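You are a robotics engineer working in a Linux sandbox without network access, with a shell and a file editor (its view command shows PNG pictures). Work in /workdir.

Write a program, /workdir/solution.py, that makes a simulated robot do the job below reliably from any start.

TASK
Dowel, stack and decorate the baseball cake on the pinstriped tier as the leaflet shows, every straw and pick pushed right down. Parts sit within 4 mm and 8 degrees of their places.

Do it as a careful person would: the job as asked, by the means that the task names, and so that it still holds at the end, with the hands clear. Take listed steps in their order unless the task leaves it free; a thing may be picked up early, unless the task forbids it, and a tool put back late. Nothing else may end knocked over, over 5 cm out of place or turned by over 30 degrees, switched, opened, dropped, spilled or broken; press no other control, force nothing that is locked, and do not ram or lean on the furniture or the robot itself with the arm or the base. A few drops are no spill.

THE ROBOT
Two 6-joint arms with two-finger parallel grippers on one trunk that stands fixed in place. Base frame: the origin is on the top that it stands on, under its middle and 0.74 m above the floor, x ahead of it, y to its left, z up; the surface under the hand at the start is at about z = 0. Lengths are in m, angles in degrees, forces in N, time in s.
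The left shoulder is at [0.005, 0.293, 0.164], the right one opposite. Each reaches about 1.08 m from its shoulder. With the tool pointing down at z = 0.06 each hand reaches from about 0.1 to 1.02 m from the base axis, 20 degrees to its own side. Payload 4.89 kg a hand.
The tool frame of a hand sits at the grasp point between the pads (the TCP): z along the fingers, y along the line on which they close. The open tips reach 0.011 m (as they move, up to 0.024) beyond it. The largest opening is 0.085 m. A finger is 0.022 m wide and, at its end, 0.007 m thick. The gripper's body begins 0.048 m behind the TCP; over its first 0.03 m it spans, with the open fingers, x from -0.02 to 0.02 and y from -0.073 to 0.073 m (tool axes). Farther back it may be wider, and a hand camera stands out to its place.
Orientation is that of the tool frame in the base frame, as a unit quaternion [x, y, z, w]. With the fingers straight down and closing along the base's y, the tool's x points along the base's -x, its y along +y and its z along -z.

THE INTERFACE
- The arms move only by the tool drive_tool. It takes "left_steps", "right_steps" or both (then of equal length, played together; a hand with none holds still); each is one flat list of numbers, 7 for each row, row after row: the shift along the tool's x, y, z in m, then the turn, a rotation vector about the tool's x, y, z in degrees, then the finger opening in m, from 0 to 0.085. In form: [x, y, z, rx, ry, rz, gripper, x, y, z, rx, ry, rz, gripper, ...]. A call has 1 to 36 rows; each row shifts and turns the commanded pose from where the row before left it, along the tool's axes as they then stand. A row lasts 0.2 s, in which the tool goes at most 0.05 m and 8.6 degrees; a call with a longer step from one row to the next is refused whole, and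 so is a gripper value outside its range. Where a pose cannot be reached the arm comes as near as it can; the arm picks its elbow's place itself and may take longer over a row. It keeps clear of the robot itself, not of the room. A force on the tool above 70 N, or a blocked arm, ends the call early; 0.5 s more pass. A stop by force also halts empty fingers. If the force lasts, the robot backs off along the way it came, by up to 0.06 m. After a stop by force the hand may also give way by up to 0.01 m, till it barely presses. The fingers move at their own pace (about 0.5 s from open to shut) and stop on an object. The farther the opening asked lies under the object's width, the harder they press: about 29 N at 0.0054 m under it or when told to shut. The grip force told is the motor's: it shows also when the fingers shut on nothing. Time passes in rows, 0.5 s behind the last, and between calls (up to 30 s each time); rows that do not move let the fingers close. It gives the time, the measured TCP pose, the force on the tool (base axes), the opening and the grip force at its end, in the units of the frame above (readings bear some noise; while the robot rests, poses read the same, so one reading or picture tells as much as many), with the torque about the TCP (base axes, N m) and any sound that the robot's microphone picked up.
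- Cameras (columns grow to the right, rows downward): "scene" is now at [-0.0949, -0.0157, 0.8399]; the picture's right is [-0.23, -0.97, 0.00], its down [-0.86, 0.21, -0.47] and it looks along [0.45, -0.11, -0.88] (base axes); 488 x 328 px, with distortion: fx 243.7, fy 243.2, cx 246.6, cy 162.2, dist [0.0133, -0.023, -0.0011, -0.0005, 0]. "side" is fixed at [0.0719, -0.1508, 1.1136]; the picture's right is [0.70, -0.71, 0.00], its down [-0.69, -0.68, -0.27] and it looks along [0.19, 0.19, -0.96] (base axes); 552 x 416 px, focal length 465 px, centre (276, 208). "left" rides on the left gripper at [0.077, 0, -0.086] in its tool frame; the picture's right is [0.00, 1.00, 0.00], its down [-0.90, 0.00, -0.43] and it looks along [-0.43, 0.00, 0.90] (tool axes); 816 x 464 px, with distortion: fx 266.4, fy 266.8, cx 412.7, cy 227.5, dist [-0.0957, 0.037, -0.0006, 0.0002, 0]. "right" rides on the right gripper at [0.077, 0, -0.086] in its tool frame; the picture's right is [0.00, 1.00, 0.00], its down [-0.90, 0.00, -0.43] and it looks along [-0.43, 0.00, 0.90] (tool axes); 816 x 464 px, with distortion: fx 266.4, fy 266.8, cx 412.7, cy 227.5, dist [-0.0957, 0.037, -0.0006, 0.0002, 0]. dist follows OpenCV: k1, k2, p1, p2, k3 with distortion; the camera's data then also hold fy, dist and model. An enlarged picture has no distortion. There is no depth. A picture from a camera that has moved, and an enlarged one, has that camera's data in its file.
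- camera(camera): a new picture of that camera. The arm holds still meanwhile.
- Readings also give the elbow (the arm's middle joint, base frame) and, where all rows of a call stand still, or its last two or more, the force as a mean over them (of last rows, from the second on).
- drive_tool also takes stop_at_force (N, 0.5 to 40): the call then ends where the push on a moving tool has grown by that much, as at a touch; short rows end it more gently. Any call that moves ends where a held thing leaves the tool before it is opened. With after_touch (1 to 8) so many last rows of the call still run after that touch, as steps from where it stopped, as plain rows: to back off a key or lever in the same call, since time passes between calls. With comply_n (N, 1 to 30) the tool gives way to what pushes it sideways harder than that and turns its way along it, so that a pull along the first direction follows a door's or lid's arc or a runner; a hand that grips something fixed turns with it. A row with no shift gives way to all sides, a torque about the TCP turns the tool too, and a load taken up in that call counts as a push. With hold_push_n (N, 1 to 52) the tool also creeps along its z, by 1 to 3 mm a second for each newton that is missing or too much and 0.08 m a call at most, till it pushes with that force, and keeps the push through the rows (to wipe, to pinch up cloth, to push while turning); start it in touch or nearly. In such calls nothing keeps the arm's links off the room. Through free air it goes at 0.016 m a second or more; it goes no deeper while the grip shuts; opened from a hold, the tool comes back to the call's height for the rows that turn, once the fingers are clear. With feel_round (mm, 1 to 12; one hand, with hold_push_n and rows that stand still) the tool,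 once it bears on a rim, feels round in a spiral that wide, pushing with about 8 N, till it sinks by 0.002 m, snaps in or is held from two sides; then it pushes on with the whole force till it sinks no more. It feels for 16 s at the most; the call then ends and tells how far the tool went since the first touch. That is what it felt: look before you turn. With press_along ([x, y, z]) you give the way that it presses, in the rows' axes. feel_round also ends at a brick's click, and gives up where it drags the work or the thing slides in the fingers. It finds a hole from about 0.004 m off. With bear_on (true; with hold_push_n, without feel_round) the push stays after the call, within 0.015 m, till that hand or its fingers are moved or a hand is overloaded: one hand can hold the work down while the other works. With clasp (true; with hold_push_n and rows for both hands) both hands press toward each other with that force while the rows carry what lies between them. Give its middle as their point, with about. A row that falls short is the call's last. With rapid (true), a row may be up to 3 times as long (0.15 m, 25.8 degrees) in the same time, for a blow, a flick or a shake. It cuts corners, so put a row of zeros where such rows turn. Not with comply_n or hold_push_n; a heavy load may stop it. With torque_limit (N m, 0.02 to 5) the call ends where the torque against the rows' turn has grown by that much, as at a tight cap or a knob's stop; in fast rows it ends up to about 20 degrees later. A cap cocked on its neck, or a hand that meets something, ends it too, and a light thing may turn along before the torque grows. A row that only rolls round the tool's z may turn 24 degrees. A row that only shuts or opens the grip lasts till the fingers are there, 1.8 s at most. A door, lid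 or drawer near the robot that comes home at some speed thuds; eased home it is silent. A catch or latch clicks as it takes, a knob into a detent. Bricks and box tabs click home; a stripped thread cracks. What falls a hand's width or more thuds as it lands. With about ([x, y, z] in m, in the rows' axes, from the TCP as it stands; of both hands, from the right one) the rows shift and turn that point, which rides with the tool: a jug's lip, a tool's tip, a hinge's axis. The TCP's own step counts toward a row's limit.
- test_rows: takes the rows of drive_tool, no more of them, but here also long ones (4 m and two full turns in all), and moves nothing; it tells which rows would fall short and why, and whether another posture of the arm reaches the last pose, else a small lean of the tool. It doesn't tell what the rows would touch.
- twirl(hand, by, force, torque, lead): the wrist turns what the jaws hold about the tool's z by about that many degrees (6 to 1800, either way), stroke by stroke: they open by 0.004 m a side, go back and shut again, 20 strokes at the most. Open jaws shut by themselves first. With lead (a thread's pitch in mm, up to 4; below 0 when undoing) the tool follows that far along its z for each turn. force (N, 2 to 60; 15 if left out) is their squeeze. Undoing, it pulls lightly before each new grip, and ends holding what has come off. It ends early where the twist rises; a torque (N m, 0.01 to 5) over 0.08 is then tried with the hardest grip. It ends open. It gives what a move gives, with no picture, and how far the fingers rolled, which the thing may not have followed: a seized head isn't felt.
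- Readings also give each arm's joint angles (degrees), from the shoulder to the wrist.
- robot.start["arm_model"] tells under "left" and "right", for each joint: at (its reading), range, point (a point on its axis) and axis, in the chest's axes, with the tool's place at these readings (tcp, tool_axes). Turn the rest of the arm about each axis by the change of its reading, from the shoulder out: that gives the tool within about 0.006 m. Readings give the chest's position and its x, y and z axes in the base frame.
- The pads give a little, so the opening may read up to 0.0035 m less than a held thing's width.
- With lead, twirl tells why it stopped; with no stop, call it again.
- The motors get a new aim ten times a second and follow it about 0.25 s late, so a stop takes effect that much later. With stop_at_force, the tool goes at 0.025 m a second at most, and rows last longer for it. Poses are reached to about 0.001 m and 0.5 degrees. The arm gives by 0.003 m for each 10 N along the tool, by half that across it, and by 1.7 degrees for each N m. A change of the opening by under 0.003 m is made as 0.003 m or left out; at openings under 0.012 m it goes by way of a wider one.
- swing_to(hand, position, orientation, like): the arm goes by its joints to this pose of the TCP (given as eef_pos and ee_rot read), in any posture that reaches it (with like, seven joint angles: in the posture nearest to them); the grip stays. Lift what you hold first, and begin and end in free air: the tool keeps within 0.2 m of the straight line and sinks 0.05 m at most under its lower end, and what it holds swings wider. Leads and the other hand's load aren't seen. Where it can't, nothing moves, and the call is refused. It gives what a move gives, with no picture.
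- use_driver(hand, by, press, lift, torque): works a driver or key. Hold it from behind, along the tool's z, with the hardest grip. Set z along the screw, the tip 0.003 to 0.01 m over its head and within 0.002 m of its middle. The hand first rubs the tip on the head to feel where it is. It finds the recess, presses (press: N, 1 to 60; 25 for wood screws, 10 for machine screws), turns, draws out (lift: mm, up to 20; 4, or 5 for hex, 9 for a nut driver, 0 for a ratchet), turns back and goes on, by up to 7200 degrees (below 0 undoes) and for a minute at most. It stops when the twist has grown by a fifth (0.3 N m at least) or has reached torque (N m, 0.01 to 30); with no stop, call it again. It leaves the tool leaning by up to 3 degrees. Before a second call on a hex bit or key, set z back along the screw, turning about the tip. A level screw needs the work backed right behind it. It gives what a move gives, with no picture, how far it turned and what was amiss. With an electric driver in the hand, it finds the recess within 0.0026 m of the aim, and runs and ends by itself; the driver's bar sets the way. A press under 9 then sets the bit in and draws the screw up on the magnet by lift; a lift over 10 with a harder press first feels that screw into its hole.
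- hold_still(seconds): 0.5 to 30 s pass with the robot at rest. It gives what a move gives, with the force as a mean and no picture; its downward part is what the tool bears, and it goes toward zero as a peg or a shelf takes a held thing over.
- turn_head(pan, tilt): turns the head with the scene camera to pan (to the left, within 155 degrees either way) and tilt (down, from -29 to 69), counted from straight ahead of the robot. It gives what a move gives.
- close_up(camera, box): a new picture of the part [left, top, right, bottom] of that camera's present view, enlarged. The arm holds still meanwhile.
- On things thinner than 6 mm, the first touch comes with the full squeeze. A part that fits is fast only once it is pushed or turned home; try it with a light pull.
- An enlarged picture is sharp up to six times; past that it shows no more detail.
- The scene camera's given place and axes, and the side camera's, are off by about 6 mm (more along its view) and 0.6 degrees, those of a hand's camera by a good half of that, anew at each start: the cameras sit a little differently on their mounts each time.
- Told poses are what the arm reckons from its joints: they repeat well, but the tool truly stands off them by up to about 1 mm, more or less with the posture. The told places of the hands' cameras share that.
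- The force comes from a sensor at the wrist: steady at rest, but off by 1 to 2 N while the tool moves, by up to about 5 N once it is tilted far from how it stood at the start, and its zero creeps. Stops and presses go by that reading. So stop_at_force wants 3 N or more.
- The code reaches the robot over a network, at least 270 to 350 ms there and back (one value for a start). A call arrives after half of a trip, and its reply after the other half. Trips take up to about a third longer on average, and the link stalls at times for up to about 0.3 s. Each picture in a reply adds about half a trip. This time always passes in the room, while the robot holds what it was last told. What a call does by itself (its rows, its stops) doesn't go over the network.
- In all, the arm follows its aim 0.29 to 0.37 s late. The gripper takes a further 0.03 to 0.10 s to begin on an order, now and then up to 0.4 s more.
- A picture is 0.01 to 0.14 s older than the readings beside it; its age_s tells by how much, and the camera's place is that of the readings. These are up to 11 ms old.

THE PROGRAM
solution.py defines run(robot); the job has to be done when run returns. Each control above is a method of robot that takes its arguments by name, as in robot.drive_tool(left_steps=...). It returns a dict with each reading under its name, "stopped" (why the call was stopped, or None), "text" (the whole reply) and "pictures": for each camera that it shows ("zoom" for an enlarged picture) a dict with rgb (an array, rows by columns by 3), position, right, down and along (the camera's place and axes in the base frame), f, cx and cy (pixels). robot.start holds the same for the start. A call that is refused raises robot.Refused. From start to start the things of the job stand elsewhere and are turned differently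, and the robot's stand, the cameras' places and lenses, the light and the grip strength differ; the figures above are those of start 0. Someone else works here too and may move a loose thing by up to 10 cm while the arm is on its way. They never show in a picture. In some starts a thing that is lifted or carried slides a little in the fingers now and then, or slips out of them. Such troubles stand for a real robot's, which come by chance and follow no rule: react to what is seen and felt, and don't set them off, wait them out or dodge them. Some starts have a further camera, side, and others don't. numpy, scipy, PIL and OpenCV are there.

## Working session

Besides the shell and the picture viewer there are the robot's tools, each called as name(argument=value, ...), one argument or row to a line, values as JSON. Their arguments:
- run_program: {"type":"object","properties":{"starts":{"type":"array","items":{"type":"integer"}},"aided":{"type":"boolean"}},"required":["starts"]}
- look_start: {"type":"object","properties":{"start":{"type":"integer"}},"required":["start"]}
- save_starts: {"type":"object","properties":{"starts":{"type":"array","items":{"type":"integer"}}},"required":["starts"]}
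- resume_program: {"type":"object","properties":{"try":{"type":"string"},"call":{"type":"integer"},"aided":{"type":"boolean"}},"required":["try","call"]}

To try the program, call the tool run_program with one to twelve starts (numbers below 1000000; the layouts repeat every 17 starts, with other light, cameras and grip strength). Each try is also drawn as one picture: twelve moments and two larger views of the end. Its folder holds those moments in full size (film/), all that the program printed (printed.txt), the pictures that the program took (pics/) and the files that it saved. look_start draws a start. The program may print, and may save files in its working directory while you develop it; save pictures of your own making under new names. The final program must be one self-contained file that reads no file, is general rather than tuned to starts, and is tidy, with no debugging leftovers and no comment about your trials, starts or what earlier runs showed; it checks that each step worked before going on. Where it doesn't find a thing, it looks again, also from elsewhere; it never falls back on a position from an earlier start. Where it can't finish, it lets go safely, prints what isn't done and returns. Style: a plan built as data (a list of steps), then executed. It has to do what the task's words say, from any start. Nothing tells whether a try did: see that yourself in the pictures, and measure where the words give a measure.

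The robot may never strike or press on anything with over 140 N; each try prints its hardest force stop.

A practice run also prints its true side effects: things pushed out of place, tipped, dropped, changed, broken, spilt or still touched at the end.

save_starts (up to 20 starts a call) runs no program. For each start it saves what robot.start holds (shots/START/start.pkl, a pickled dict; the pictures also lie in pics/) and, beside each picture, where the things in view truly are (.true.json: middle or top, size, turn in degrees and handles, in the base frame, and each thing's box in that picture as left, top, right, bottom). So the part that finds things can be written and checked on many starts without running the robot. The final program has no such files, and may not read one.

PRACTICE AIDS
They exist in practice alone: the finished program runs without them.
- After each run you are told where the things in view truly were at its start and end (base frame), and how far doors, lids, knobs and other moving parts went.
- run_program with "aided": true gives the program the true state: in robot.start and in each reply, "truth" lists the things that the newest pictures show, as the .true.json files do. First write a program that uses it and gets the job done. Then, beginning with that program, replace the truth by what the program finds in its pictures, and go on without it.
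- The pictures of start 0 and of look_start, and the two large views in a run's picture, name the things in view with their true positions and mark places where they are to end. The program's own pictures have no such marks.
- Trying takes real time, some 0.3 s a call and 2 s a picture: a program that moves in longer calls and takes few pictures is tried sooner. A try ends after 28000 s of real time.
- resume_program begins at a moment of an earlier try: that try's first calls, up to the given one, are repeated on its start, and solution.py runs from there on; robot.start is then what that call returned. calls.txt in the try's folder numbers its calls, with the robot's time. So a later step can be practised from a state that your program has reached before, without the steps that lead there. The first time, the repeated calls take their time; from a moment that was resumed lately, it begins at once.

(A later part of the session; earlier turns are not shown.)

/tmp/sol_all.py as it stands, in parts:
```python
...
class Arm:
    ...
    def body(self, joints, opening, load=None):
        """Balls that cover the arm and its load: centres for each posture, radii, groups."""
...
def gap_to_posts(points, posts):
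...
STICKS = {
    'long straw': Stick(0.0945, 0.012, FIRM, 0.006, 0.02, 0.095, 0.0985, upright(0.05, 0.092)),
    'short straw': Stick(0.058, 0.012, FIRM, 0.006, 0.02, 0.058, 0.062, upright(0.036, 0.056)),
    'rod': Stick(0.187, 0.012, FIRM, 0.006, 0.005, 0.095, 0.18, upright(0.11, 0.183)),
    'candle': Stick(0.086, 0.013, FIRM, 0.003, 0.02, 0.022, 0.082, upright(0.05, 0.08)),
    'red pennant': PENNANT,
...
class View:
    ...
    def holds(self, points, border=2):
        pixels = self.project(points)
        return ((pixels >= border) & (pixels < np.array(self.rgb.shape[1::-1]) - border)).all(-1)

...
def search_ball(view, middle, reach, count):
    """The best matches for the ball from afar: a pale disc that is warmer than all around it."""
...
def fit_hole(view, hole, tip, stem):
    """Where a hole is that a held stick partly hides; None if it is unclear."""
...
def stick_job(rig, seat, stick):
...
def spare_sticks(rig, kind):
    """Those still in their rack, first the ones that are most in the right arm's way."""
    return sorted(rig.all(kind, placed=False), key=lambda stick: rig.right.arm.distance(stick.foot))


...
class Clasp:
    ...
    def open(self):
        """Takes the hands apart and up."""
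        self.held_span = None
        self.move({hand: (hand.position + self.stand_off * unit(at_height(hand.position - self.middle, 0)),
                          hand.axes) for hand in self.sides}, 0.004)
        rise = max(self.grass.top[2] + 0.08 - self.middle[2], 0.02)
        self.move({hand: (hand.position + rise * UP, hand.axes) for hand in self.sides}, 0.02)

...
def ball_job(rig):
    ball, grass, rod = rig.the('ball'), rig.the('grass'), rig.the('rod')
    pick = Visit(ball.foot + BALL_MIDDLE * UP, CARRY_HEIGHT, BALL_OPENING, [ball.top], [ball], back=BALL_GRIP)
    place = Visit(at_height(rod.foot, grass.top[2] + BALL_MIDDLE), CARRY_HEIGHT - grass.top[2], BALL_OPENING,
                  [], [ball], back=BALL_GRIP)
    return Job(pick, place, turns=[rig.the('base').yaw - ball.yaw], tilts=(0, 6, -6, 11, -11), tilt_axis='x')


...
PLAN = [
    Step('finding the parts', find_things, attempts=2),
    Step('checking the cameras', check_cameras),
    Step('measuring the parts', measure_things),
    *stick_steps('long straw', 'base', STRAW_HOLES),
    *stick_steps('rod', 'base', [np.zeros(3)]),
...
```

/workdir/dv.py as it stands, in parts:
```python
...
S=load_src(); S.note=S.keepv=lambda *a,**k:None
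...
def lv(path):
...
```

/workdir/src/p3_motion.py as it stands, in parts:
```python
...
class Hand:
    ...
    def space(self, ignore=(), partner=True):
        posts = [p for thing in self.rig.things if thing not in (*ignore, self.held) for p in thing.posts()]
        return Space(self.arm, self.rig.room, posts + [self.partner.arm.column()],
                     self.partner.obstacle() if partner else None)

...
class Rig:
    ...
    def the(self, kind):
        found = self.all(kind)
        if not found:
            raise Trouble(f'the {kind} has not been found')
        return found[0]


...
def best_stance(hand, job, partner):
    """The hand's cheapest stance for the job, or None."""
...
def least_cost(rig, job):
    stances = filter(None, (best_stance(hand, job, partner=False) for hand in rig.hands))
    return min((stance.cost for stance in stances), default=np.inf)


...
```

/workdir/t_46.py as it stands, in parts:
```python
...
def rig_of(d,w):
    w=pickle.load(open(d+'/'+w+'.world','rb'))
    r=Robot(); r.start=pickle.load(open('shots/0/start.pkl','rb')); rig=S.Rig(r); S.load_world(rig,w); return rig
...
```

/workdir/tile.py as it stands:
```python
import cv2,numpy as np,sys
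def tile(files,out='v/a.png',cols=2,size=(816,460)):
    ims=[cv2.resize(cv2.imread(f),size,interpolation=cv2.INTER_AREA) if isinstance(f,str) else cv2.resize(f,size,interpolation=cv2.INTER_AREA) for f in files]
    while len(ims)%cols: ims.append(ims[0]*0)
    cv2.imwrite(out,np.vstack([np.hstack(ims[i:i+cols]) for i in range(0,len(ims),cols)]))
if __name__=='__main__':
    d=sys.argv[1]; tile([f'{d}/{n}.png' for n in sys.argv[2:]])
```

```bash
cd /workdir; cat dv.py t_46.py res.sh mkw.sh t_v.py; sed -n '/== rod/,$p' runs/053_start65/log.txt | cut -c1-170 | head -60
```

```text
import os,pickle,cv2,numpy as np,glob
G={}
def load_src():
    src=''.join(open(f).read() for f in sorted(glob.glob('/workdir/src/p[0-9]*.py')))
    import types,sys
    m=types.ModuleType('sol'); sys.modules['sol']=m; open('/tmp/sol_all.py','w').write(src); exec(compile(src,'/tmp/sol_all.py','exec'),m.__dict__); return m
S=load_src(); S.note=S.keepv=lambda *a,**k:None
np.set_printoptions(precision=4,suppress=True,linewidth=170)
def lv(path):
    d=pickle.load(open(path,'rb')); v=S.View.__new__(S.View); v.__dict__.update(d['view']); v.rgb=np.ascontiguousarray(cv2.imdecode(v.rgb,1)[:,:,::-1]); v.extra={k:x for k,x in d.items() if k!='view'}
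    if getattr(v,'grey',None) is None:
        v.grey=v.measure_grey()
        if 'first_' not in path and 'glance' not in path:
            h='left' if 'left.pkl' in path else 'right' if 'right.pkl' in path else None
            h=h or ('left' if 'straw' in path or 'rod' in path else 'right')
            f=lv(os.path.dirname(path)+'/first_%s.pkl'%h); v.grey=f.grey
    return v
def bgr(v): return np.ascontiguousarray(v.rgb[:,:,::-1])
from tile import tile
import sim,os
def tw(s):
    w=sim.world(s%17,S.__dict__); return w
def of(w,k): return [t for t in w if t.kind==k]
FIRST=[d for d in sorted(glob.glob('runs/018_start*')+glob.glob('runs/020_start*'))]
D20=sorted(glob.glob('runs/020_start*'))
def sn(d): return int(d.split('start')[-1])
def mount_of(d):
    f=d+'/mount.pkl'
    if not os.path.exists(f):
        fs=sorted(glob.glob(d+'/cal*.pkl')); h=fs[0].split('_')[-1][:-4]
        pickle.dump((h,S.fit_mount([lv(x) for x in fs+[d+'/first_%s.pkl'%h]],of(tw(sn(d)),'base')[0])),open(f,'wb'))
    return pickle.load(open(f,'rb'))
from dv import *
exec(open('src/dev.py').read().split('def save_world')[1].join(['def save_world','']),S.__dict__)
class Robot:
    class Refused(Exception): pass
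def rig_of(d,w):
    w=pickle.load(open(d+'/'+w+'.world','rb'))
    r=Robot(); r.start=pickle.load(open('shots/0/start.pkl','rb')); rig=S.Rig(r); S.load_world(rig,w); return rig
if __name__=='__main__':
    rig=rig_of('runs/038_start46','w_checking_the_cameras'); print(rig.room)
    ball=rig.the('ball'); h=rig.right
    for tilt in S.LOOK_TILTS:
        offset=-S.fingers_down(0,tilt)@(S.CAMERA+0.2*S.CLEAR_RAY)
        visit=S.Visit(ball.top+offset[2]*S.UP,0.0,h.opening,[ball.top],aside=offset[0])
        axes=np.array([S.fingers_down(y,tilt) for y in S.ROUND_YAWS]); J=visit.postures(h.arm,axes)[:,0]
        g=h.space(partner=False).gaps(J,h.opening); i=g.min(1).argmax(); print(tilt,J[i].round(),g[i],h.space().shoulder_gap(h.joints[0],J[i:i+1,0]))
    print(h.joints)
#!/bin/sh
# res.sh RUN STEPNAME : build a solution that goes on after that step
cd /workdir; n=$(echo "$2" | tr ' ' '_'); w=runs/$1/w_$n.world; [ -f $w ] || w=runs/$1/w.world
cat > /tmp/r.py <<F
def _resume(rig, steps):
    load_world(rig, pickle.loads(WORLD)); return steps[[s.name for s in steps].index('$2') + 1:]
DEV['resume'] = _resume
_Rig = Rig
def Rig(robot):
    robot.start.setdefault('pictures', {}); return _Rig(robot)
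F
./mkw.sh $w /tmp/r.py; python3 -c "
import pickle,solution; w=pickle.load(open('$w','rb')); t=w.get('time')
if t: print([l for l in open('runs/$1/calls.txt') if float(l.split()[1])<=t+0.05][-1])"
#!/bin/sh
# mkw.sh WORLDFILE exp.py
cd /workdir; python3 -c "
import pickle,sys,numpy as np
w=pickle.load(open('$1','rb'))
for p in w['lenses'].values(): p['rgb']=np.array(p['rgb'].shape) if p['rgb'].ndim>1 else p['rgb']
print('WORLD =',repr(pickle.dumps(w)))" > /tmp/w.py; shift; ./mk.sh /tmp/w.py "$@"
from dv import *
import sys
ims=[]
for pat in sys.argv[2:]:
    for f in sorted(glob.glob(pat)):
        v=lv(f); im=bgr(v); cv2.putText(im,f.split('start')[-1][:-4],(5,22),0,0.8,(0,0,255),2); ims.append(im)
c=int(sys.argv[1]); tile(ims,cols=c,size=(1632//c,928//c))
 266 == rod
 266 stance left 0.0 0
 270 pre rod 0.46 0.97 [ 0.4 -0.7]
 282 grip 0.005 0.0121 9.2
 288 hole 0.8 [ 0.8 -1.9] 0.4
 291 tip 1.18 [-3.   0.6] 0.7
 300 entry 3 [-0.2 -0.7 -8.3]
 308 home 84.1 True
 310 home 84.2 True
 320 tip 1.2 [-1.8 -0.5] 0.2
 328 entry 3 [ 0.4 -0.1 -8.6]
 336 home 65.2 True
 338 home 68.9 True
 347 tip 1.28 [-2.   0.3] 0.4
 355 entry 3 [-0.2 -0.1 -8.1]
 361 home 40.2 True
 364 home 42.8 True
 370 tip 1.2 [-2.  -0.6] -0.4
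 379 entry 3 [ 0.7 -0.2 -8.5]
 384 home 23.5 True
 386 home 26.1 True
 392 tip 0.77 [-3.4  1.3] 0.9
 401 entry 3 [-1.7  0.  -8. ]
 405 home 19.1 True
 407 home 19.7 True
 413 tip 1.24 [-1.4  0.6] 2.4
 422 entry 3 [ 0.7  0.4 -7.9]
 426 home 13.6 True
 428 home 14.7 True
 433 tip 0.58 [-3.2 -0. ] 2.7
 441 entry 3 [-0.4  0.6  1.7]
 443 entry 5 [-0.1  0.6  0.2]
 448 tip 0.63 [-2.6 -0.2] 2.7
 456 entry 3 [ 0.6 -0.5  2.6]
 459 entry 5 [ 0.7 -0.3  2.3]
 459 hangs lower 0.0023316919825446952 [1.1 0.1 0. ]
 464 tip 0.89 [-2.4 -0. ] 3.3
 470 entry 3 [ 0.5 -0.5  2.5]
 472 entry 5 [ 0.7 -0.8  1.8]
 472 hangs lower 0.001755419340894529 [ 1.4 -0.9 -0.1]
 477 tip 0.78 [-2.7 -1.9] 2.3
 483 entry 3 [ 0.1 -0.8  1.3]
 485 entry 5 [-0.2 -1.   0.5]
 490 tip 0.74 [-3.8  0.2] 2.6
 496 entry 3 [ 0.1 -0.   1.4]
 499 entry 5 [ 0.1 -0.2  1.2]
 499 hangs lower 0.0011555349448753999 [ 0.6 -0.6 -0.5]
 504 tip 1.29 [-1.8  0.1] 2.2
 510 entry 3 [-0.6 -0.4 -0.6]
 513 entry 5 [-0.7 -0.3 -1.1]
 518 hole 0.74 [ 0.2 -0.3] 0.07
 524 hangs lower 0.016189996256119867 [0.9 0.5 0. ]
 530 tip -0.0 [-5.4  0.3] 2.8
 533 tip -0.02 [-5.  -0.1] 1.7
 536 tip -0.02 [-4.4  0.1] 2.8
 540 tip -0.01 [-5.   0.1] 1.7
 544 tip -0.0 [-5.  -0.3] 2.2
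 551 entry 3 [ 0.7  0.1 -1.6]
 553 entry 5 [ 0.6  0.1 -1.7]
 558 tip -0.0 [-4.8  0.3] 2.1
```

```bash
cd /workdir; cat > t_st.py <<'E'
import glob,re,sys,collections,numpy as np
rows=collections.defaultdict(list)
for f in sorted(glob.glob('runs/04[1-9]_*/log.txt')+glob.glob('runs/05*/log.txt')):
    L=open(f).read().split('\n'); cur=None
    for l in L:
        m=re.match(r'\s*(\d+) (.*)',l)
        if not m: continue
        t,s=m.groups()
        if s.startswith('== '):
            k=re.sub(r' \d','',s[3:]); cur=dict(f=f[5:-8],t=t,grip=[],tip=[],home=[],hang=[],entry=[],tr='',stands=None); rows[k].append(cur)
        elif cur is None: continue
        elif s.startswith('grip '): cur['grip'].append(float(s.split()[-1]))
        elif s.startswith('tip '):
            x=re.findall(r'-?\d+\.?\d*',s); cur['tip'].append((float(x[0]),float(x[1]),float(x[2])))
        elif s.startswith('home '): cur['home'].append(float(s.split()[1]))
        elif s.startswith('hangs'): cur['hang'].append(round(float(s.split()[2])*1000,1))
        elif s.startswith('entry'): cur['entry'].append(s)
        elif s.startswith('stands'): cur['stands']=s
        elif s.startswith('TROUBLE'): cur['tr']=s
for k,R in rows.items():
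    R=[r for r in R if r['home']]
    if not R: continue
    h=np.array([r['home'][-1] for r in R]); g=np.array([r['grip'][-1] for r in R if r['grip']])
    print(k,len(R),'home',np.percentile(h,[0,5,25,50,75,95,100]).round(1),'grip',np.percentile(g,[0,5,25,50,75,95,100]).round(1))
    med=np.median(h)
    for r in R:
        if r['hang'] or abs(r['home'][0]-med)>3.5 and 'straw' not in k or r['tr']:
            print('    ',r['f'],r['t'],r['grip'],r['tip'][:3],r['home'][:4],r['hang'][:3],len(r['entry']),r['stands'],r['tr'][:50])
E
python3 t_st.py | cut -c1-250
```

```text
long straw 96 home [20.3 71.6 72.1 72.3 72.5 73.6 74.2] grip [ 7.3  9.6 17.1 18.6 20.4 23.8 25.5]
     053_start63 124 [20.7] [(0.81, 0.6, -1.0)] [20.3] [] 1 None TROUBLE the left arm falls short of its goal
rod 25 home [20.1 36.4 94.9 95.1 95.1 95.7 95.8] grip [ 7.3 10.6 17.2 18.1 21.5 24.2 24.8]
     053_start50 239 [20.3] [(1.03, 0.2, -0.2)] [35.2] [] 1 None TROUBLE the hole is not where it was
     053_start65 266 [9.2] [(1.18, -3.0, 0.6), (1.2, -1.8, -0.5), (1.28, -2.0, 0.3)] [84.1, 84.2, 65.2, 68.9] [2.3, 1.8, 1.2] 33 None TROUBLE the rod does not go into its hole
     053_start65 927 [7.3] [(0.58, 4.7, 1.3), (1.05, 1.0, 0.2), (0.73, 4.2, -0.4)] [16.1, 20.0, 20.9, 34.5] [] 13 None TROUBLE the rod does not go into its hole
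short straw 60 home [35.1 35.5 35.8 36.1 36.4 36.8 37.1] grip [ 7.8 15.9 17.  18.3 20.5 23.3 25.5]
candle 90 home [21.5 21.9 22.  22.2 22.5 23.6 24.8] grip [15.8 16.2 17.7 19.9 21.1 22.9 23.4]
     053_start44 752 [20.0] [(0.83, 2.0, 1.7)] [5.0, 24.3] [] 2 stands 0.84 1.0 [ 0.6 -1.4] 
red pennant 18 home [23.  23.  23.2 23.4 23.7 24.3 25.6] grip [ 3.4  3.7  5.   6.2 24.1 30.3 31.6]
yellow pennant 22 home [22.9 23.  23.3 23.6 24.2 36.  36.2] grip [ 3.2  3.7  4.5  5.6  6.  17.2 19.1]
     041_start44 899 [5.6] [(0.78, 0.8, 2.5)] [36.2] [] 1 None TROUBLE the hole is not where it was
     041_start44 964 [6.6] [(1.28, -1.4, -0.4)] [22.9] [14.2] 1 stands 0.6 1.0 [-1.2  7.7] 
     053_start50 957 [0.0, 5.6] [(0.76, 1.3, 2.9)] [36.1] [] 1 None TROUBLE the hole is not where it was
     053_start57 873 [0.3, 6.0] [(0.6, -3.9, 3.3)] [33.5] [] 1 None TROUBLE the hole is not where it was
star 19 home [20.9 21.8 22.3 22.4 22.7 23.2 26.7] grip [ 2.8  3.5  4.9  9.8 17.4 24.8 28.4]
     053_start53 939 [0.4, 2.8] [(0.53, 1.2, -1.1)] [26.7] [] 1 stands 0.82 1.0 [-0.2  0.2] 
```

```bash
cd /workdir; grep -h "grip " runs/053_start65/log.txt | head; for d in 053_start50 053_start57 041_start44; do grep -B4 "hole is not" runs/$d/log.txt | head -12; done; python3 - <<'E'
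from dv import *
for d in ('053_start50','053_start57','041_start44'):
    for f in sorted(glob.glob('runs/%s/*aim_rod*'%d)+glob.glob('runs/%s/*aim_yellow*'%d)):
        v=lv(f); x=v.extra; k=S.STICKS[x['kind']]
        out=[]; S.note=lambda *a: out.append(a)
        S.fit_hole(v,x['hole'],x['tip'],k.stem); print(f,out[0][1:], (x['tip']-x['hole']).round(4))
E
```

```text
 100 grip 0.005 0.0117 7.3
 144 grip 0.005 0.0121 9.6
 188 grip 0.005 0.0121 9.4
 239 grip 0.005 0.0121 8.0
 282 grip 0.005 0.0121 9.2
 962 grip 0.005 0.0121 7.3
 264 hole 0.83 [ 0.9 -1. ] 0.4
 267 tip 1.03 [ 0.2 -0.2] -1.4
 275 entry 3 [ 0.6 -0.3 -8.4]
 281 home 35.2 True
 285 TROUBLE the hole is not where it was
--
 986 hole 0.7 [2.1 1.1] 0.57
 989 tip 0.76 [1.3 2.9] 1.1
 997 entry 3 [ 0.6 -0.5 -8.2]
1004 home 36.1 True
1008 TROUBLE the hole is not where it was
 922 hole 0.44 [0.7 0.9] 0.47
 925 tip 0.6 [-3.9  3.3] -0.1
 933 entry 3 [-0.5 -0.2 -8.2]
 938 home 33.5 True
 942 TROUBLE the hole is not where it was
 943 hole 0.72 [0.  0.1] 0.57
 946 tip 0.78 [0.8 2.5] 1.2
 954 entry 3 [-0.5  0.4 -7.8]
 960 home 36.2 True
 964 TROUBLE the hole is not where it was
runs/053_start50/032_aim_rod.pkl (0.27, array([-1. , -2.2]), np.float64(0.77)) [0.    0.005 0.012]
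runs/053_start50/033_aim_rod.pkl (0.83, array([ 0.9, -1. ]), np.float64(0.4)) [-0.001 -0.     0.014]
runs/053_start50/034_aim_rod.pkl (0.86, array([-0.1,  0. ]), np.float64(0.48)) [-0.001  0.001  0.014]
runs/053_start50/038_aim_rod.pkl (0.82, array([-0.7, -1.9]), np.float64(0.5)) [-0.002  0.002  0.014]
runs/053_start50/039_aim_rod.pkl (0.94, array([-0.1, -0.3]), np.float64(0.43)) [-0.     0.001  0.014]
runs/053_start50/092_aim_yellow_pennant.pkl (0.34, array([ 0.4, -0.5]), np.float64(0.58)) [-0.002  0.006  0.015]
runs/053_start50/093_aim_yellow_pennant.pkl (0.7, array([2.1, 1.1]), np.float64(0.57)) [-0.004  0.004  0.014]
runs/053_start50/094_aim_yellow_pennant.pkl (0.79, array([ 0.1, -0.1]), np.float64(0.33)) [-0.   -0.    0.01]
runs/053_start50/098_aim_yellow_pennant.pkl (0.86, array([ 0.2, -0.1]), np.float64(0.47)) [-0.     0.003  0.012]
runs/053_start50/099_aim_yellow_pennant.pkl (1.0, array([-0.2, -0.1]), np.float64(0.33)) [-0.   -0.    0.01]
runs/053_start57/032_aim_rod.pkl (0.92, array([ 1. , -2.9]), np.float64(0.43)) [-0.001  0.001  0.014]
runs/053_start57/033_aim_rod.pkl (0.92, array([-0.2,  0.2]), np.float64(0.4)) [ 0.    -0.     0.014]
runs/053_start57/086_aim_yellow_pennant.pkl (0.24, array([ 0.5, -1.1]), np.float64(0.58)) [ 0.002 -0.005  0.013]
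runs/053_start57/087_aim_yellow_pennant.pkl (0.44, array([0.7, 0.9]), np.float64(0.47)) [-0.004  0.003  0.015]
runs/053_start57/088_aim_yellow_pennant.pkl (0.57, array([-0.2, -0.1]), np.float64(0.38)) [0.001 0.002 0.009]
runs/053_start57/092_aim_yellow_pennant.pkl (0.65, array([-0.4,  0.1]), np.float64(0.62)) [ 0.002 -0.005  0.014]
runs/053_start57/093_aim_yellow_pennant.pkl (1.05, array([ 0.2, -0.2]), np.float64(0.33)) [0.    0.001 0.009]
runs/041_start44/032_aim_rod.pkl (0.94, array([0.5, 2.8]), np.float64(0.45)) [-0.002  0.002  0.014]
runs/041_start44/033_aim_rod.pkl (0.94, array([-0.3, -0.2]), np.float64(0.4)) [-0.001 -0.001  0.014]
runs/041_start44/085_aim_yellow_pennant.pkl (0.27, array([0.7, 0.8]), np.float64(0.57)) [ 0.001 -0.004  0.013]
runs/041_start44/086_aim_yellow_pennant.pkl (0.72, array([0. , 0.1]), np.float64(0.57)) [0.002 0.004 0.015]
runs/041_start44/087_aim_yellow_pennant.pkl (0.77, array([ 0.3, -0.2]), np.float64(0.33)) [ 0.001 -0.     0.009]
runs/041_start44/091_aim_yellow_pennant.pkl (0.76, array([ 0.3, -0.8]), np.float64(0.53)) [ 0.002 -0.004  0.014]
runs/041_start44/092_aim_yellow_pennant.pkl (0.94, array([0.1, 1. ]), np.float64(0.33)) [-0.     0.     0.009]
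```

```bash
cd /workdir; python3 t_v.py 2 runs/053_start50/032_aim_rod.pkl runs/053_start50/092_aim* runs/053_start57/086_aim* runs/041_start44/085_aim*
```

```text
(no output)
```

View /workdir/v/a.png

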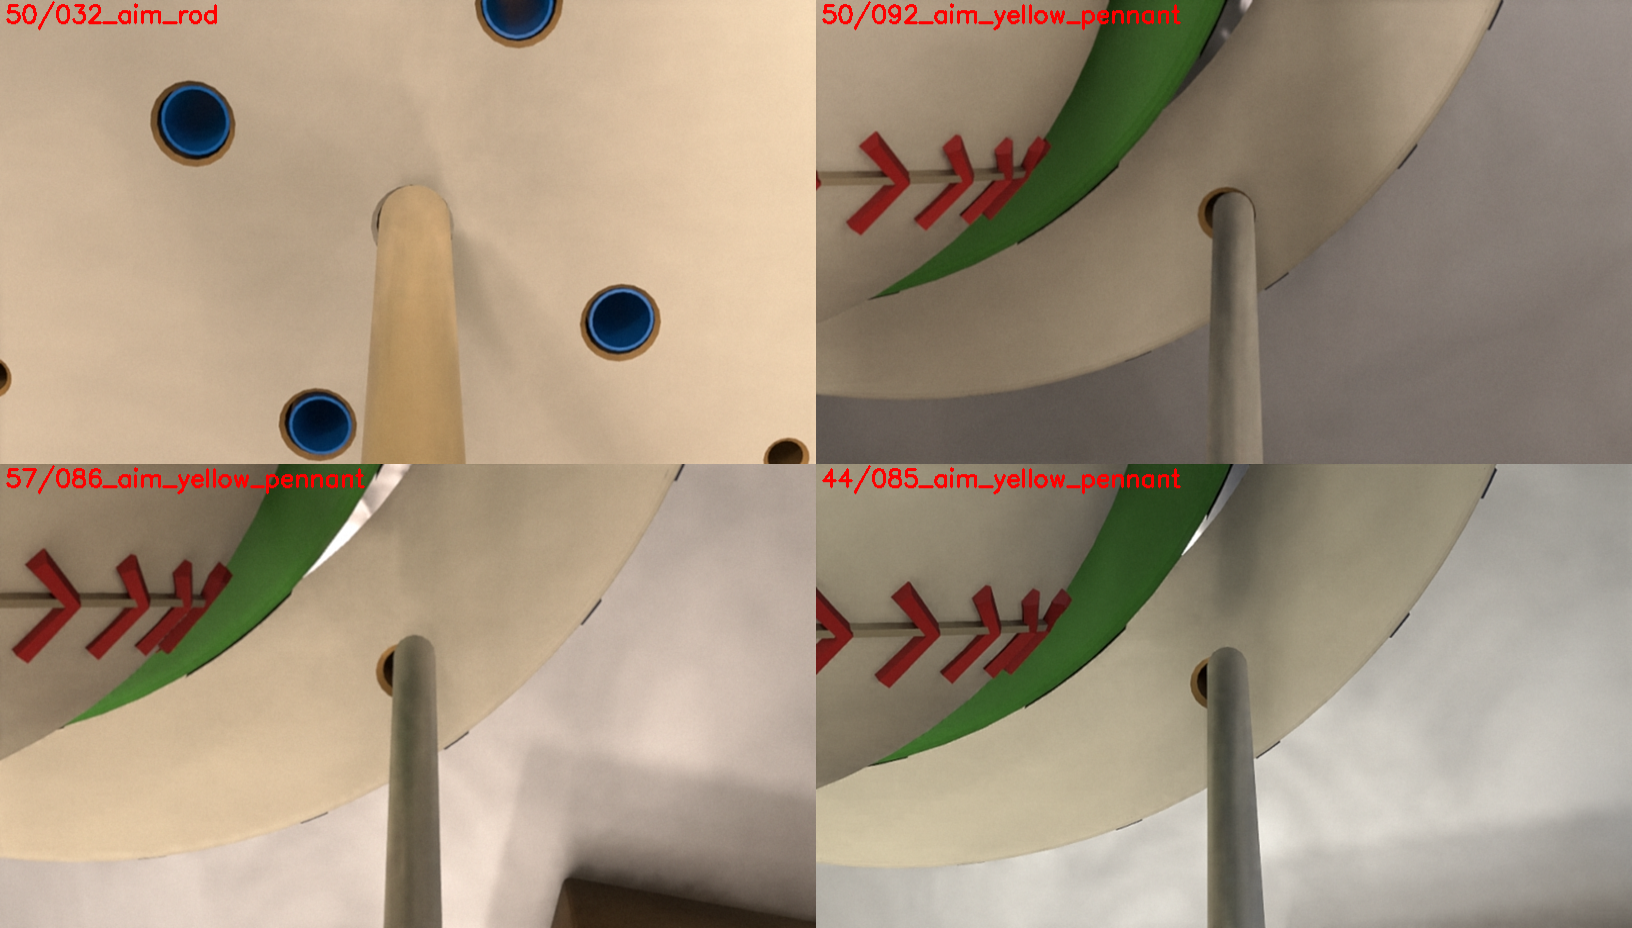

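```bash
cd /workdir; grep -v "^ *[0-9]* \(tip\|entry\|hole\|pre\|true\)" runs/053_start63/log.txt | cut -c1-260 | head -70; for d in runs/0[34]*_start29 runs/0[34]*_start46; do echo $d; grep -h "measured\|room\|stance\|pushed" $d/log.txt | cut -c1-260 | head -12; done
```

```text
   0 == finding the parts
   2 line [ 0. -1.  0.] [(0.116, 0.19)]
   2 found base [ 0.312 -0.432] 176 grass [ 0.38  -0.194] 56 rack [ 0.142 -0.673] 94 rack [ 0.18  -0.165] 96 ball [ 0.422 -0.775] 0
   2 == checking the cameras
  34 mount left [-3.4 -0.2 -0.8] [-0.22  0.13 -0.16]
  58 mount right [1.2 0.3 1.4] [0.4  0.27 0.01]
  58 == measuring the parts
  58 found base [ 0.312 -0.432] 176 grass [ 0.38  -0.194] 56 rack [ 0.142 -0.673] 94 rack [ 0.18  -0.165] 96 ball [ 0.422 -0.775] 0
  63 measure ball 0.97 [ 0. -4.]
  67 measure rack 0.83 [-4. -2.]
  67 unclear set()
  72 measure base 1.0 [2. 2.]
  78 measure grass 0.97 [2. 0.]
  83 measure rack 0.9 [ 0. -4.]
  83 unclear set()
  92 line [1. 0. 0.] [(0.03, 0.17), (0.036, 0.19), (0.048, 0.21), (0.136, 0.18), (0.148, 0.24), (0.154, 0.2)]
  92 measured base [ 0.3134 -0.4301] 175.2 grass [ 0.3822 -0.1944] 55.5 rack [ 0.1395 -0.6764] 93.0 rack [ 0.1788 -0.169 ] 96.5 ball [ 0.4223 -0.7793] 0.5 Room(right_wall=-0.9232, leaflet_foot=0.46819999999999995, leaflet_end=-0.5031272759849517, neighbour=-0.
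  92 == long straw 1
  96 stance left 6.8 32
 110 grip 0.005 0.0116 20.9
 124 TROUBLE the left arm falls short of its goal
 124 == long straw 1
 138 measure rack 0.89 [0. 0.]
 138 unclear set()
 147 measure base 0.99 [0. 0.]
 147 stance left 9.7 32
 162 grip 0.005 0.0116 20.7
 192 home 20.3 True
 197 TROUBLE the left arm falls short of its goal
 197 == long straw 1
 205 measure rack 0.89 [0. 0.]
 205 unclear set()
 213 measure base 0.99 [0. 0.]
 213 stance left 9.7 32
 228 grip 0.005 0.0116 22.3
 248 TROUBLE the left arm falls short of its goal
 248 == long straw 1
 265 measure rack 0.89 [0. 0.]
 265 unclear set()
 273 measure base 1.0 [0. 0.]
 273 stance left 9.9 32
 288 grip 0.005 0.0116 24.0
 317 home 72.0 True
 321 pride 0.0005695160698334021
 321 == long straw 2
 328 stance left 2.1 24
 343 grip 0.005 0.0116 21.8
 369 home 72.1 False
 373 pride 1.967232496828884e-18
 373 == long straw 3
 379 stance left 8.1 32
 393 grip 0.005 0.0116 23.5
 419 home 71.5 False
 423 pride 0.0003734859111364225
 423 == long straw 4
 430 TROUBLE no arm can get there
 430 == long straw 4
 436 measure rack 0.95 [0. 0.]
 436 unclear set()
 442 measure base 1.0 [0. 0.]
 442 TROUBLE no arm can get there
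 442 == long straw 4
 448 measure rack 0.95 [0. 0.]
 448 unclear set()
 454 measure base 1.0 [0. 0.]
 454 TROUBLE no arm can get there
 454 == long straw 4
 460 measure rack 0.94 [0. 0.]
 460 unclear set()
 466 measure base 1.0 [0. 0.]
runs/0[34]*_start29
runs/038_start46
runs/040_start46
 103 measured base [ 0.3137 -0.4315] 175.6 grass [ 0.3806 -0.195 ] 55.4 rack [ 0.1417 -0.676 ] 93.5 rack [ 0.177 -0.17 ] 96.0 ball [ 0.4229 -0.7803] 1.0 Room(right_wall=-0.9224666666666668, leaflet_foot=0.4725666666666666, leaflet_end=-0.5025104842422345, neig
 103 stance right 0.2 0
 145 stance right 0.0 0
 242 stance right 0.0 0
 281 stance right 0.7 8
 322 stance right 0.5 0
 366 stance right 0.0 0
 420 room 29 81.41539719260619 [ 0.015 -0.045  0.   ]
 456 stance left 0.7 6
 479 pushed 0.045593394810733115 [-2.5  6.7  1.5] [ 0.286  -0.3507  0.0285]
 634 stance right 0.2 0
 676 stance right 0.1 0grep: runs/0[34]*_start29/log.txt: No such file or directory
```

View /workdir/runs/053_start63/film.png

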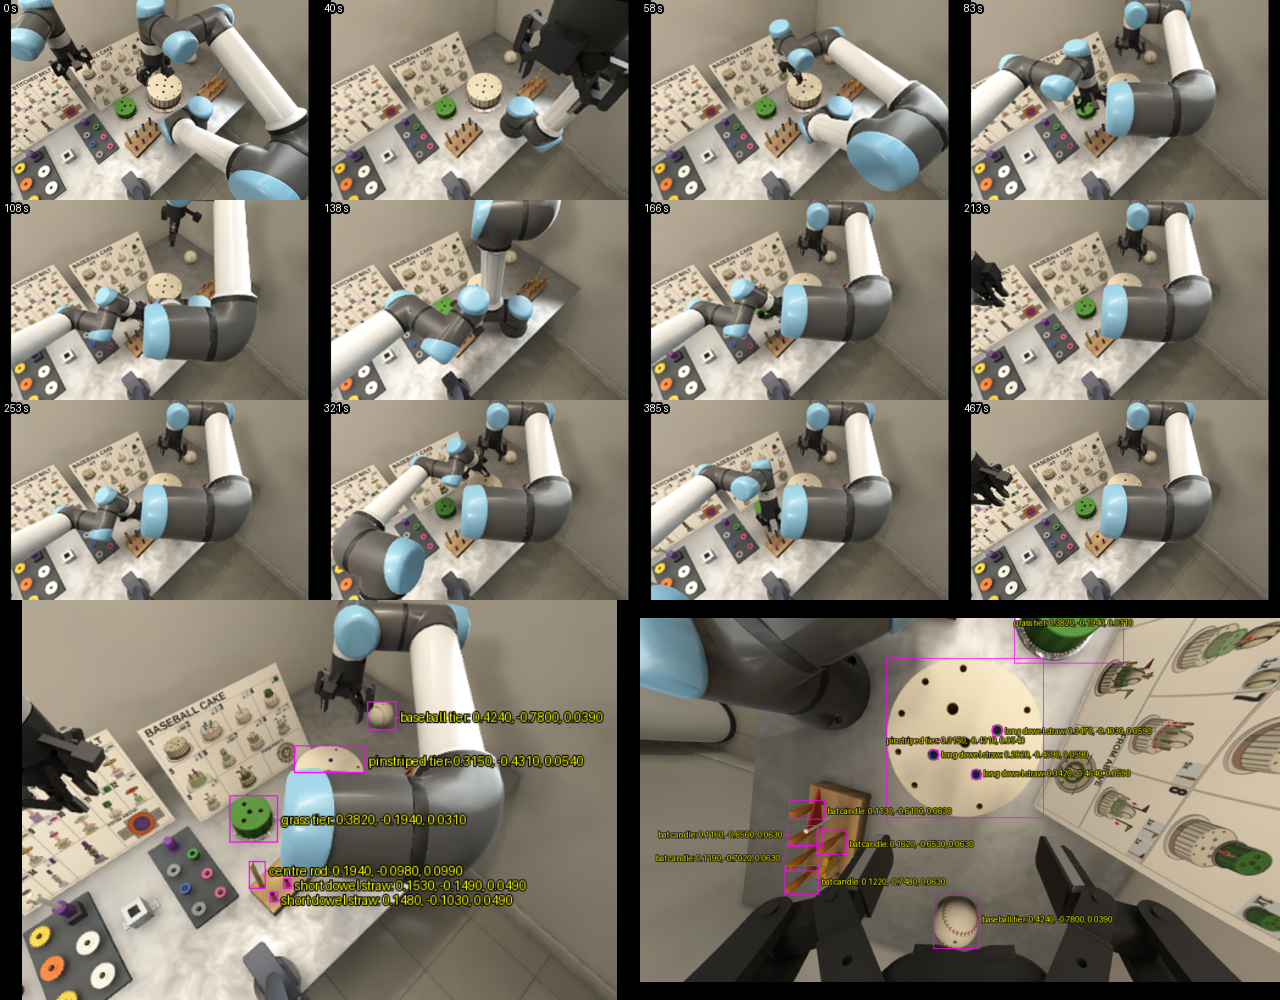

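```bash
cd /workdir; cat > t_63.py <<'E'
from t_46 import *
for d in ('runs/053_start63','runs/040_start46'):
    rig=rig_of(d,'w_measuring_the_parts'); h=rig.right
    print(d,rig.room,rig.the('base').foot)
    sp=h.space(partner=False)
    turns=np.arange(-180,181,10)
    c,r,g=h.arm.body([(t,0,90,90,90,0) for t in turns],0.0); hs=g==S.HOUSING
    print([(int(t),round(x*1000,1)) for t,x in zip(turns,(S.gap_to_posts(c[:,hs],sp.posts)-r[hs]).min(1)) if x<0.02])
    seat=S.PLAN[3].arguments[0]
    for q1 in (-100,-60,-30,0,40,80):
        rig.state['right_joint angles']=[q1,-24,0,103,79,90,0]
        print(q1,[(lambda s:s and round(s.cost,1))(S.best_stance(h,S.stick_job(rig,seat,st),False)) for st in S.spare_sticks(rig,'long straw')])
    st=S.spare_sticks(rig,'long straw')[0]; s=S.best_stance(h,S.stick_job(rig,seat,st),False); print(s.picking,s.placing)
E
python3 t_63.py
```

```text
runs/053_start63 Room(right_wall=np.float64(-0.9232), leaflet_foot=np.float64(0.46819999999999995), leaflet_end=np.float64(-0.5031272759849517), neighbour=np.float64(-0.040789868041653625)) [ 0.313 -0.43   0.   ]
[(-180, np.float64(5.5)), (-170, np.float64(-15.3)), (-160, np.float64(-35.6)), (-150, np.float64(-48.7)), (-140, np.float64(-47.9)), (-130, np.float64(-33.8)), (-120, np.float64(-13.1)), (-110, np.float64(-19.4)), (-100, np.float64(-23.4)), (-90, np.float64(-24.1)), (-80, np.float64(-22.1)), (-70, np.float64(-15.9)), (-60, np.float64(-4.1)), (-50, np.float64(12.6)), (-40, np.float64(2.5)), (-30, np.float64(-2.4)), (-20, np.float64(2.4)), (-10, np.float64(15.4)), (180, np.float64(5.5))]
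-100 [np.float64(0.1), np.float64(0.9), np.float64(0.9), np.float64(0.9)]
-60 [np.float64(0.1), np.float64(0.9), np.float64(0.9), np.float64(0.9)]
-30 [np.float64(0.1), np.float64(0.9), np.float64(0.9), np.float64(0.9)]
0 [np.float64(0.1), np.float64(2.7), np.float64(2.3), np.float64(2.5)]
40 [np.float64(0.1), np.float64(2.7), np.float64(2.3), np.float64(2.5)]
80 [np.float64(0.1), np.float64(2.7), np.float64(2.3), np.float64(2.5)]
[[ 19.845 -50.066 151.291 101.226  90.     49.845]
 [ 19.845 -51.022 148.105  97.083  90.     49.845]
 [ 19.845 -51.522 144.877  93.355  90.     49.845]] [[-36.793 -29.098 143.245 114.147  90.     53.207]
 [-36.793 -32.215 137.801 105.586  90.     53.207]
 [-36.793 -33.905 132.005  98.1    90.     53.207]]
runs/040_start46 Room(right_wall=np.float64(-0.9224666666666668), leaflet_foot=np.float64(0.4725666666666666), leaflet_end=np.float64(-0.5025104842422345), neighbour=np.float64(-0.04197383456443308)) [ 0.314 -0.432  0.   ]
[(-180, np.float64(6.3)), (-170, np.float64(-14.2)), (-160, np.float64(-34.7)), (-150, np.float64(-48.2)), (-140, np.float64(-48.1)), (-130, np.float64(-34.5)), (-120, np.float64(-14.0)), (-110, np.float64(-19.5)), (-100, np.float64(-23.4)), (-90, np.float64(-24.0)), (-80, np.float64(-21.9)), (-70, np.float64(-15.5)), (-60, np.float64(-3.5)), (-50, np.float64(13.4)), (-40, np.float64(1.4)), (-30, np.float64(-3.9)), (-20, np.float64(0.5)), (-10, np.float64(13.3)), (180, np.float64(6.3))]
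-100 [np.float64(0.1), np.float64(0.9), np.float64(0.9), np.float64(0.9)]
-60 [np.float64(0.1), np.float64(0.9), np.float64(0.9), np.float64(0.9)]
-30 [np.float64(0.1), np.float64(0.9), np.float64(0.9), np.float64(0.9)]
0 [np.float64(0.1), np.float64(3.6), np.float64(3.3), np.float64(3.1)]
40 [np.float64(0.1), np.float64(3.6), np.float64(3.3), np.float64(3.1)]
80 [np.float64(0.1), np.float64(3.6), np.float64(3.3), np.float64(3.1)]
[[ 19.824 -50.78  151.398 100.617  90.     49.824]
 [ 19.824 -51.679 148.201  96.522  90.     49.824]
 [ 19.824 -52.128 144.966  92.837  90.     49.824]] [[-36.953 -28.955 143.185 114.23   90.     53.047]
 [-36.953 -32.08  137.747 105.666  90.     53.047]
 [-36.953 -33.779 131.956  98.177  90.     53.047]]
```

```bash
cd /workdir; ls *.py | tr '\n' ' '; echo; cat sim.py; cat t_cl.py | head -50; ls t_mc*; cat $(ls -t t_mc*.py | head -1)
```

```text
cam.py dv.py e1.py e10.py e11.py e12.py e13.py e14.py e15.py e16.py e17.py e18.py e19.py e2.py e20.py e21.py e22.py e23.py e3.py e4.py e5.py e6.py e7.py e8.py e9.py lay.py lib0.py m1.py ortho.py sim.py solution.py t_46.py t_6.py t_63.py t_aim.py t_b.py t_b12.py t_back.py t_ball.py t_c.py t_cal.py t_cl.py t_cl2.py t_cl3.py t_col.py t_dent.py t_fake.py t_g.py t_gap.py t_hg.py t_kin.py t_leaf.py t_leaf2.py t_lie.py t_m.py t_mc.py t_mc2.py t_mc3.py t_nb.py t_p.py t_plan.py t_pre.py t_r.py t_r2.py t_r3.py t_rim.py t_room.py t_room2.py t_s.py t_sil.py t_sil2.py t_st.py t_tip0.py t_tip1.py t_v.py t_w.py t_wall.py t_x.py t_yaw.py tile.py 
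"""kinematic stand-in for the robot, and a world built from the truth files"""
import pickle,json,glob,numpy as np
from scipy.spatial.transform import Rotation as _R
np.set_printoptions(precision=3,suppress=True,linewidth=170)
class Fake:
    class Refused(Exception): pass
    def __init__(s,start,Arm):
        s.start=start; s.st={k:v for k,v in start.items() if k!='pictures'}; s.arms={h:Arm(h) for h in('left','right')}; s.rows=0; s.calls=0
    def drive_tool(s,**k):
        s.calls+=1; n=0
        for h in('left','right'):
            if h+'_steps' not in k: continue
            r=np.array(k[h+'_steps']).reshape(-1,7); assert len(r)<=36; n=len(r)
            p=np.array(s.st[h+'_eef_pos']); R=_R.from_quat(s.st[h+'_ee_rot']).as_matrix()
            for x in r:
                assert np.linalg.norm(x[:3])<=0.05 and np.linalg.norm(x[3:6])<=8.6,x
                p=p+R@x[:3]; R=R@_R.from_rotvec(x[3:6],degrees=True).as_matrix()
            a=s.arms[h]; lo,hi=a.LOW,a.HIGH; a.LOW=lo-4; a.HIGH=hi+4; q=a.solve(p,R)[0]; a.LOW,a.HIGH=lo,hi
            if not np.isfinite(q).all(): print('   !! unreachable',h,p); q=np.delete(s.st[h+'_joint angles'],2)
            s.st[h+'_eef_pos']=p; s.st[h+'_ee_rot']=_R.from_matrix(R).as_quat(); s.st[h+'_joint angles']=np.insert(q,2,0); s.st[h+'_grip_width']=r[-1,6]
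        s.rows+=n; s.st['stopped']=None
        return dict(s.st)
def truth(s):
    th={}
    for f in glob.glob(f'/workdir/shots/{s}/pics/*.true.json'):
        for t in json.load(open(f))['things']: th[(t['name'],tuple(t['centre']))]=t
    return list(th.values())
def world(s,G):
    Thing,turn,SLOTS,STICKS=G['Thing'],G['turn'],G['SLOTS'],G['STICKS']
    th=truth(s); get=lambda n:[t for t in th if t['name']==n]; out=[]
    for n,k in(('pinstriped tier','base'),('grass tier','grass'),('baseball tier','ball')):
        t=get(n)[0]; out.append(Thing(k,np.array([*t['centre'][:2],0.]),t['yaw']-90))
    P=np.array([t['centre'] for n in('long dowel straw','short dowel straw','centre rod') for t in get(n)]); c=P.mean(0); c[2]=0
    r1=Thing('rack',c,get('centre rod')[0]['yaw'])
    C=get('bat candle'); y=C[0]['yaw']
    if len(C)==5: c=np.mean([t['centre'] for t in C],0)-turn('z',y)@np.mean([SLOTS[i] for i in(0,1,2,3,6)],0)
    else: c=np.array(C[0]['centre'])-turn('z',y)@SLOTS[6]
    c[2]=0; r2=Thing('rack',c,y)
    for r,ks in((r1,['long straw']+['short straw']*3+['long straw']*3+['rod']),(r2,['candle']*4+['yellow pennant','star','candle','red pennant'])):
        out.append(r)
        for k,sl in zip(ks,SLOTS): out.append(Thing(k,r.point(sl,STICKS[k].racked),r.yaw+(180 if k in('yellow pennant','star') else 0)))
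    return out
from dv import *
import time,sys
exec(open('src/truths.py').read(),S.__dict__)
LEAF={4:0.526,8:0.526,12:0.48}
def mk(n,s=None):
    st=pickle.load(open(f'shots/{n if s is None else s}/start.pkl','rb')); rig=S.Rig(sim.Fake(st,S.Arm)); S.true_world(rig,n)
    if n in LEAF: rig.room.leaflet_foot=LEAF[n]-0.003
    return rig
def dowel(rig):
    b=rig.the('base')
    for t,h in zip(rig.all('long straw'),S.STRAW_HOLES): t.foot=b.point(h,0.012); t.on=b
    r=rig.the('rod'); r.foot=b.foot+0.012*S.UP; r.on=b
if __name__=='__main__':
  for n,to in [(n,None) for n in range(17)]+[(4,(0.373,-0.5)),(8,(0.385,-0.47)),(12,(0.36,-0.555)),(4,(0.39,-0.43)),(8,(0.395,-0.425)),(12,(0.355,-0.431))]:
    rig=mk(n); b,g=rig.the('base'),rig.the('grass')
    if to: b.foot=np.array([*to,0])
    dowel(rig); t0=time.time(); d=S.wrap(b.yaw-g.yaw,120); out=[]
    for tw_ in ([d,d-np.sign(d)*120] if abs(d)>30 else [d]):
        p=S.plan_clasp(rig,g,b.top,tw_); out.append(p and 'c%.1f az%d l%d,%d tw%d'%(p[0],p[1][0].azimuth,p[1][0].lean,p[1][1].lean,p[2]))
    print(n,to,out,'%.1fs'%(time.time()-t0))
t_mc.py
t_mc2.py
t_mc3.py
from t_mc2 import *
def job(c):
    out=[]
    for lv_ in (1,2):
        rig=setup(c); rig.tightness=lv_; t0=time.time()
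        k,sides,tw=S.best_clasp(rig); out.append('%4.0f %-22s %.0fs'%(k,'%d/%d az%d sk%d'%(sides[0].lean,sides[1].lean,sides[0].azimuth,S.wrap(sides[1].azimuth-sides[0].azimuth-180)) if sides else '',time.time()-t0))
    return '%2d'%c[0],*out
if __name__=='__main__':
    import multiprocessing as mp
    with mp.Pool(2) as P:
        for r in P.map(job,pickle.load(open('bad.pkl','rb'))): print(*r)
```

```bash
cd /workdir; for f in runs/04[1-9]*/log.txt runs/05*/log.txt; do echo $f | cut -c6-17 | tr '\n' ' '; grep -h " pinch\| thread\| seat \|ball has slipped" $f | sed 's/\[[^]]*\]//g' | tr '\n' '|' | tr -s ' '; echo; done | grep pinch | cut -c1-200
```

```text
041_start36/  596 pinch 0.0803 12.3| 602 TROUBLE the ball has slipped out| 703 pinch 0.0816 14.4| 736 thread False 13.8| 742 seat 13.5 |
041_start42/  584 pinch 0.0817 15.4| 612 thread False 14.3| 618 seat 15.3 |
041_start43/  591 pinch 0.0812 13.6| 616 thread False 11.7| 622 seat 12.9 |
041_start44/  589 pinch 0.0809 16.9| 616 thread False 15.1| 622 seat 15.1 |
041_start47/  624 pinch 0.082 12.8| 658 thread False 11.9| 664 seat 12.4 |
041_start49/  608 pinch 0.0813 12.9| 639 thread False 12.6| 645 seat 12.6 |
041_start50/  582 pinch 0.0796 16.7| 604 thread False 13.7| 610 seat 13.6 |
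041_start51/  560 pinch 0.0815 15.0| 583 thread False 14.8| 589 seat 14.8 |
041_start52/  578 pinch 0.0796 15.7| 601 thread False 13.0| 607 seat 13.7 |
041_start54/  617 pinch 0.0805 14.6| 648 thread False 12.4| 654 seat 12.9 |
053_start44/  583 pinch 0.0803 16.1| 611 thread False 14.5| 617 seat 14.8 |
053_start50/  634 pinch 0.0796 16.7| 656 thread False 15.7| 662 seat 15.1 |
053_start52/  570 pinch 0.0796 14.8| 593 thread False 13.5| 599 seat 14.1 |
053_start53/  573 pinch 0.0812 15.5| 606 thread False 14.6| 612 seat 14.4 |
053_start55/  690 pinch 0.0815 12.9| 715 thread False 12.9| 721 seat 12.1 |
053_start57/  557 pinch 0.0805 16.6| 581 thread False 16.1| 587 seat 15.3 |
053_start58/  593 pinch 0.0804 16.7| 604 TROUBLE the ball has slipped out|
053_start59/  583 pinch 0.0808 16.0| 611 thread False 16.0| 617 seat 16.4 |
053_start62/  594 pinch 0.0802 16.8| 629 thread False 16.0| 635 seat 15.2 |
053_start67/  562 pinch 0.08 15.6| 572 TROUBLE the ball has slipped out|
```

```bash
cd /workdir; rm -rf /tmp/src_bak11; cp -r src /tmp/src_bak11; grep -h measured runs/053_start58/log.txt runs/053_start67/log.txt; cat > t_rb.py <<'E'
from t_46 import *
for d,true in (('runs/053_start58',(0.509,-0.289)),('runs/053_start67',(0.616,-0.124))):
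    rig=rig_of(d,'w_short_straw_3'); ball=rig.the('ball')
    for f in sorted(glob.glob(d+'/*relocate*'))[:6]:
        v=lv(f); r=S.search_ball(v,np.array([0.42,v.origin[1],0]),(0.33,0.56),4)
        print(f[-16:],v.origin.round(2),v.holds(np.array([*true,0.03])),[(round(s,2),t.foot[:2].round(3)) for s,t in r])
    ball.foot=np.array([*true,0.0])
    for yaw in range(0,360,60):
        ball.yaw=yaw; print(yaw,S.least_cost(rig,S.ball_job(rig)),end='; ')
    print()
E
python3 t_rb.py; python3 t_v.py 3 $(ls runs/053_start67/*relocate* | head -6)
```

```text
  80 measured base [ 0.3533 -0.2237] 179.6 grass [0.4417 0.0097] 63.1 rack [ 0.3615 -0.5545] 95.0 rack [0.266  0.0136] 85.5 ball [ 0.5183 -0.5559] 126.5 Room(right_wall=-0.716615466883765, leaflet_foot=0.5337333333333334, leaflet_end=-0.2947010874635517, neighbour=0.14114185522932626)
  78 measured base [ 0.3398 -0.0339] -179.9 grass [0.4356 0.1935] 64.9 rack [ 0.2645 -0.3303] 116.5 rack [0.2108 0.2142] 86.0 ball [ 0.587  -0.2353] 207.0 Room(right_wall=-0.5280212298513414, leaflet_foot=0.5236, leaflet_end=-0.10894632620992681, neighbour=0.34158631836404274)
060_relocate.pkl [ 0.52 -0.56  0.28] True [(0.95, array([ 0.514, -0.292])), (0.44, array([ 0.414, -0.25 ])), (0.43, array([ 0.586, -0.256])), (0.34, array([ 0.658, -0.252]))]
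061_relocate.pkl [ 0.48 -0.53  0.47] True [(1.0, array([ 0.512, -0.293])), (0.55, array([ 0.358, -0.495])), (0.51, array([ 0.378, -0.283])), (0.48, array([0.282, 0.027]))]
062_relocate.pkl [ 0.28 -0.53  0.48] True [(0.97, array([ 0.514, -0.293])), (0.59, array([ 0.262, -0.033])), (0.56, array([ 0.354, -0.499])), (0.53, array([ 0.348, -0.291]))]
063_relocate.pkl [ 0.48 -0.31  0.48] True [(0.99, array([ 0.511, -0.29 ])), (0.48, array([ 0.406, -0.257])), (0.46, array([ 0.606, -0.193])), (0.42, array([0.638, 0.215]))]
064_relocate.pkl [ 0.28 -0.31  0.47] True [(0.93, array([ 0.51 , -0.291])), (0.69, array([ 0.266, -0.051])), (0.63, array([0.276, 0.059])), (0.55, array([0.696, 0.061]))]
065_relocate.pkl [ 0.48 -0.09  0.48] True [(0.71, array([ 0.512, -0.285])), (0.58, array([0.288, 0.064])), (0.53, array([ 0.27, -0.04])), (0.5, array([0.318, 0.212]))]
0 1.0762729867576075; 60 0.29239609139621725; 120 0.1423960913962173; 180 0.054519905136935345; 240 0.20451990513693538; 300 0.3545199051369354; 
060_relocate.pkl [ 0.59 -0.24  0.27] True [(0.33, array([ 0.656, -0.025])), (0.3, array([ 0.654, -0.103])), (0.27, array([ 0.542, -0.071])), (0.21, array([ 0.588, -0.605]))]
061_relocate.pkl [ 0.48 -0.31  0.46] True [(0.56, array([ 0.558, -0.072])), (0.52, array([ 0.374, -0.089])), (0.43, array([ 0.654, -0.076])), (0.43, array([0.726, 0.096]))]
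062_relocate.pkl [ 0.48 -0.09  0.46] True [(0.54, array([0.744, 0.461])), (0.46, array([0.736, 0.297])), (0.44, array([ 0.578, -0.013])), (0.44, array([ 0.386, -0.069]))]
063_relocate.pkl [ 0.28 -0.31  0.46] True [(0.67, array([ 0.242, -0.28 ])), (0.65, array([0.204, 0.146])), (0.61, array([0.206, 0.248])), (0.57, array([ 0.326, -0.1  ]))]
064_relocate.pkl [ 0.28 -0.09  0.46] True [(0.64, array([0.214, 0.259])), (0.62, array([0.208, 0.151])), (0.46, array([ 0.238, -0.279])), (0.43, array([0.618, 0.329]))]
065_relocate.pkl [0.48 0.13 0.47] True [(0.47, array([0.738, 0.176])), (0.46, array([ 0.402, -0.008])), (0.44, array([ 0.604, -0.106])), (0.39, array([0.342, 0.032]))]
0 inf; 60 inf; 120 inf; 180 inf; 240 inf; 300 inf; 
```

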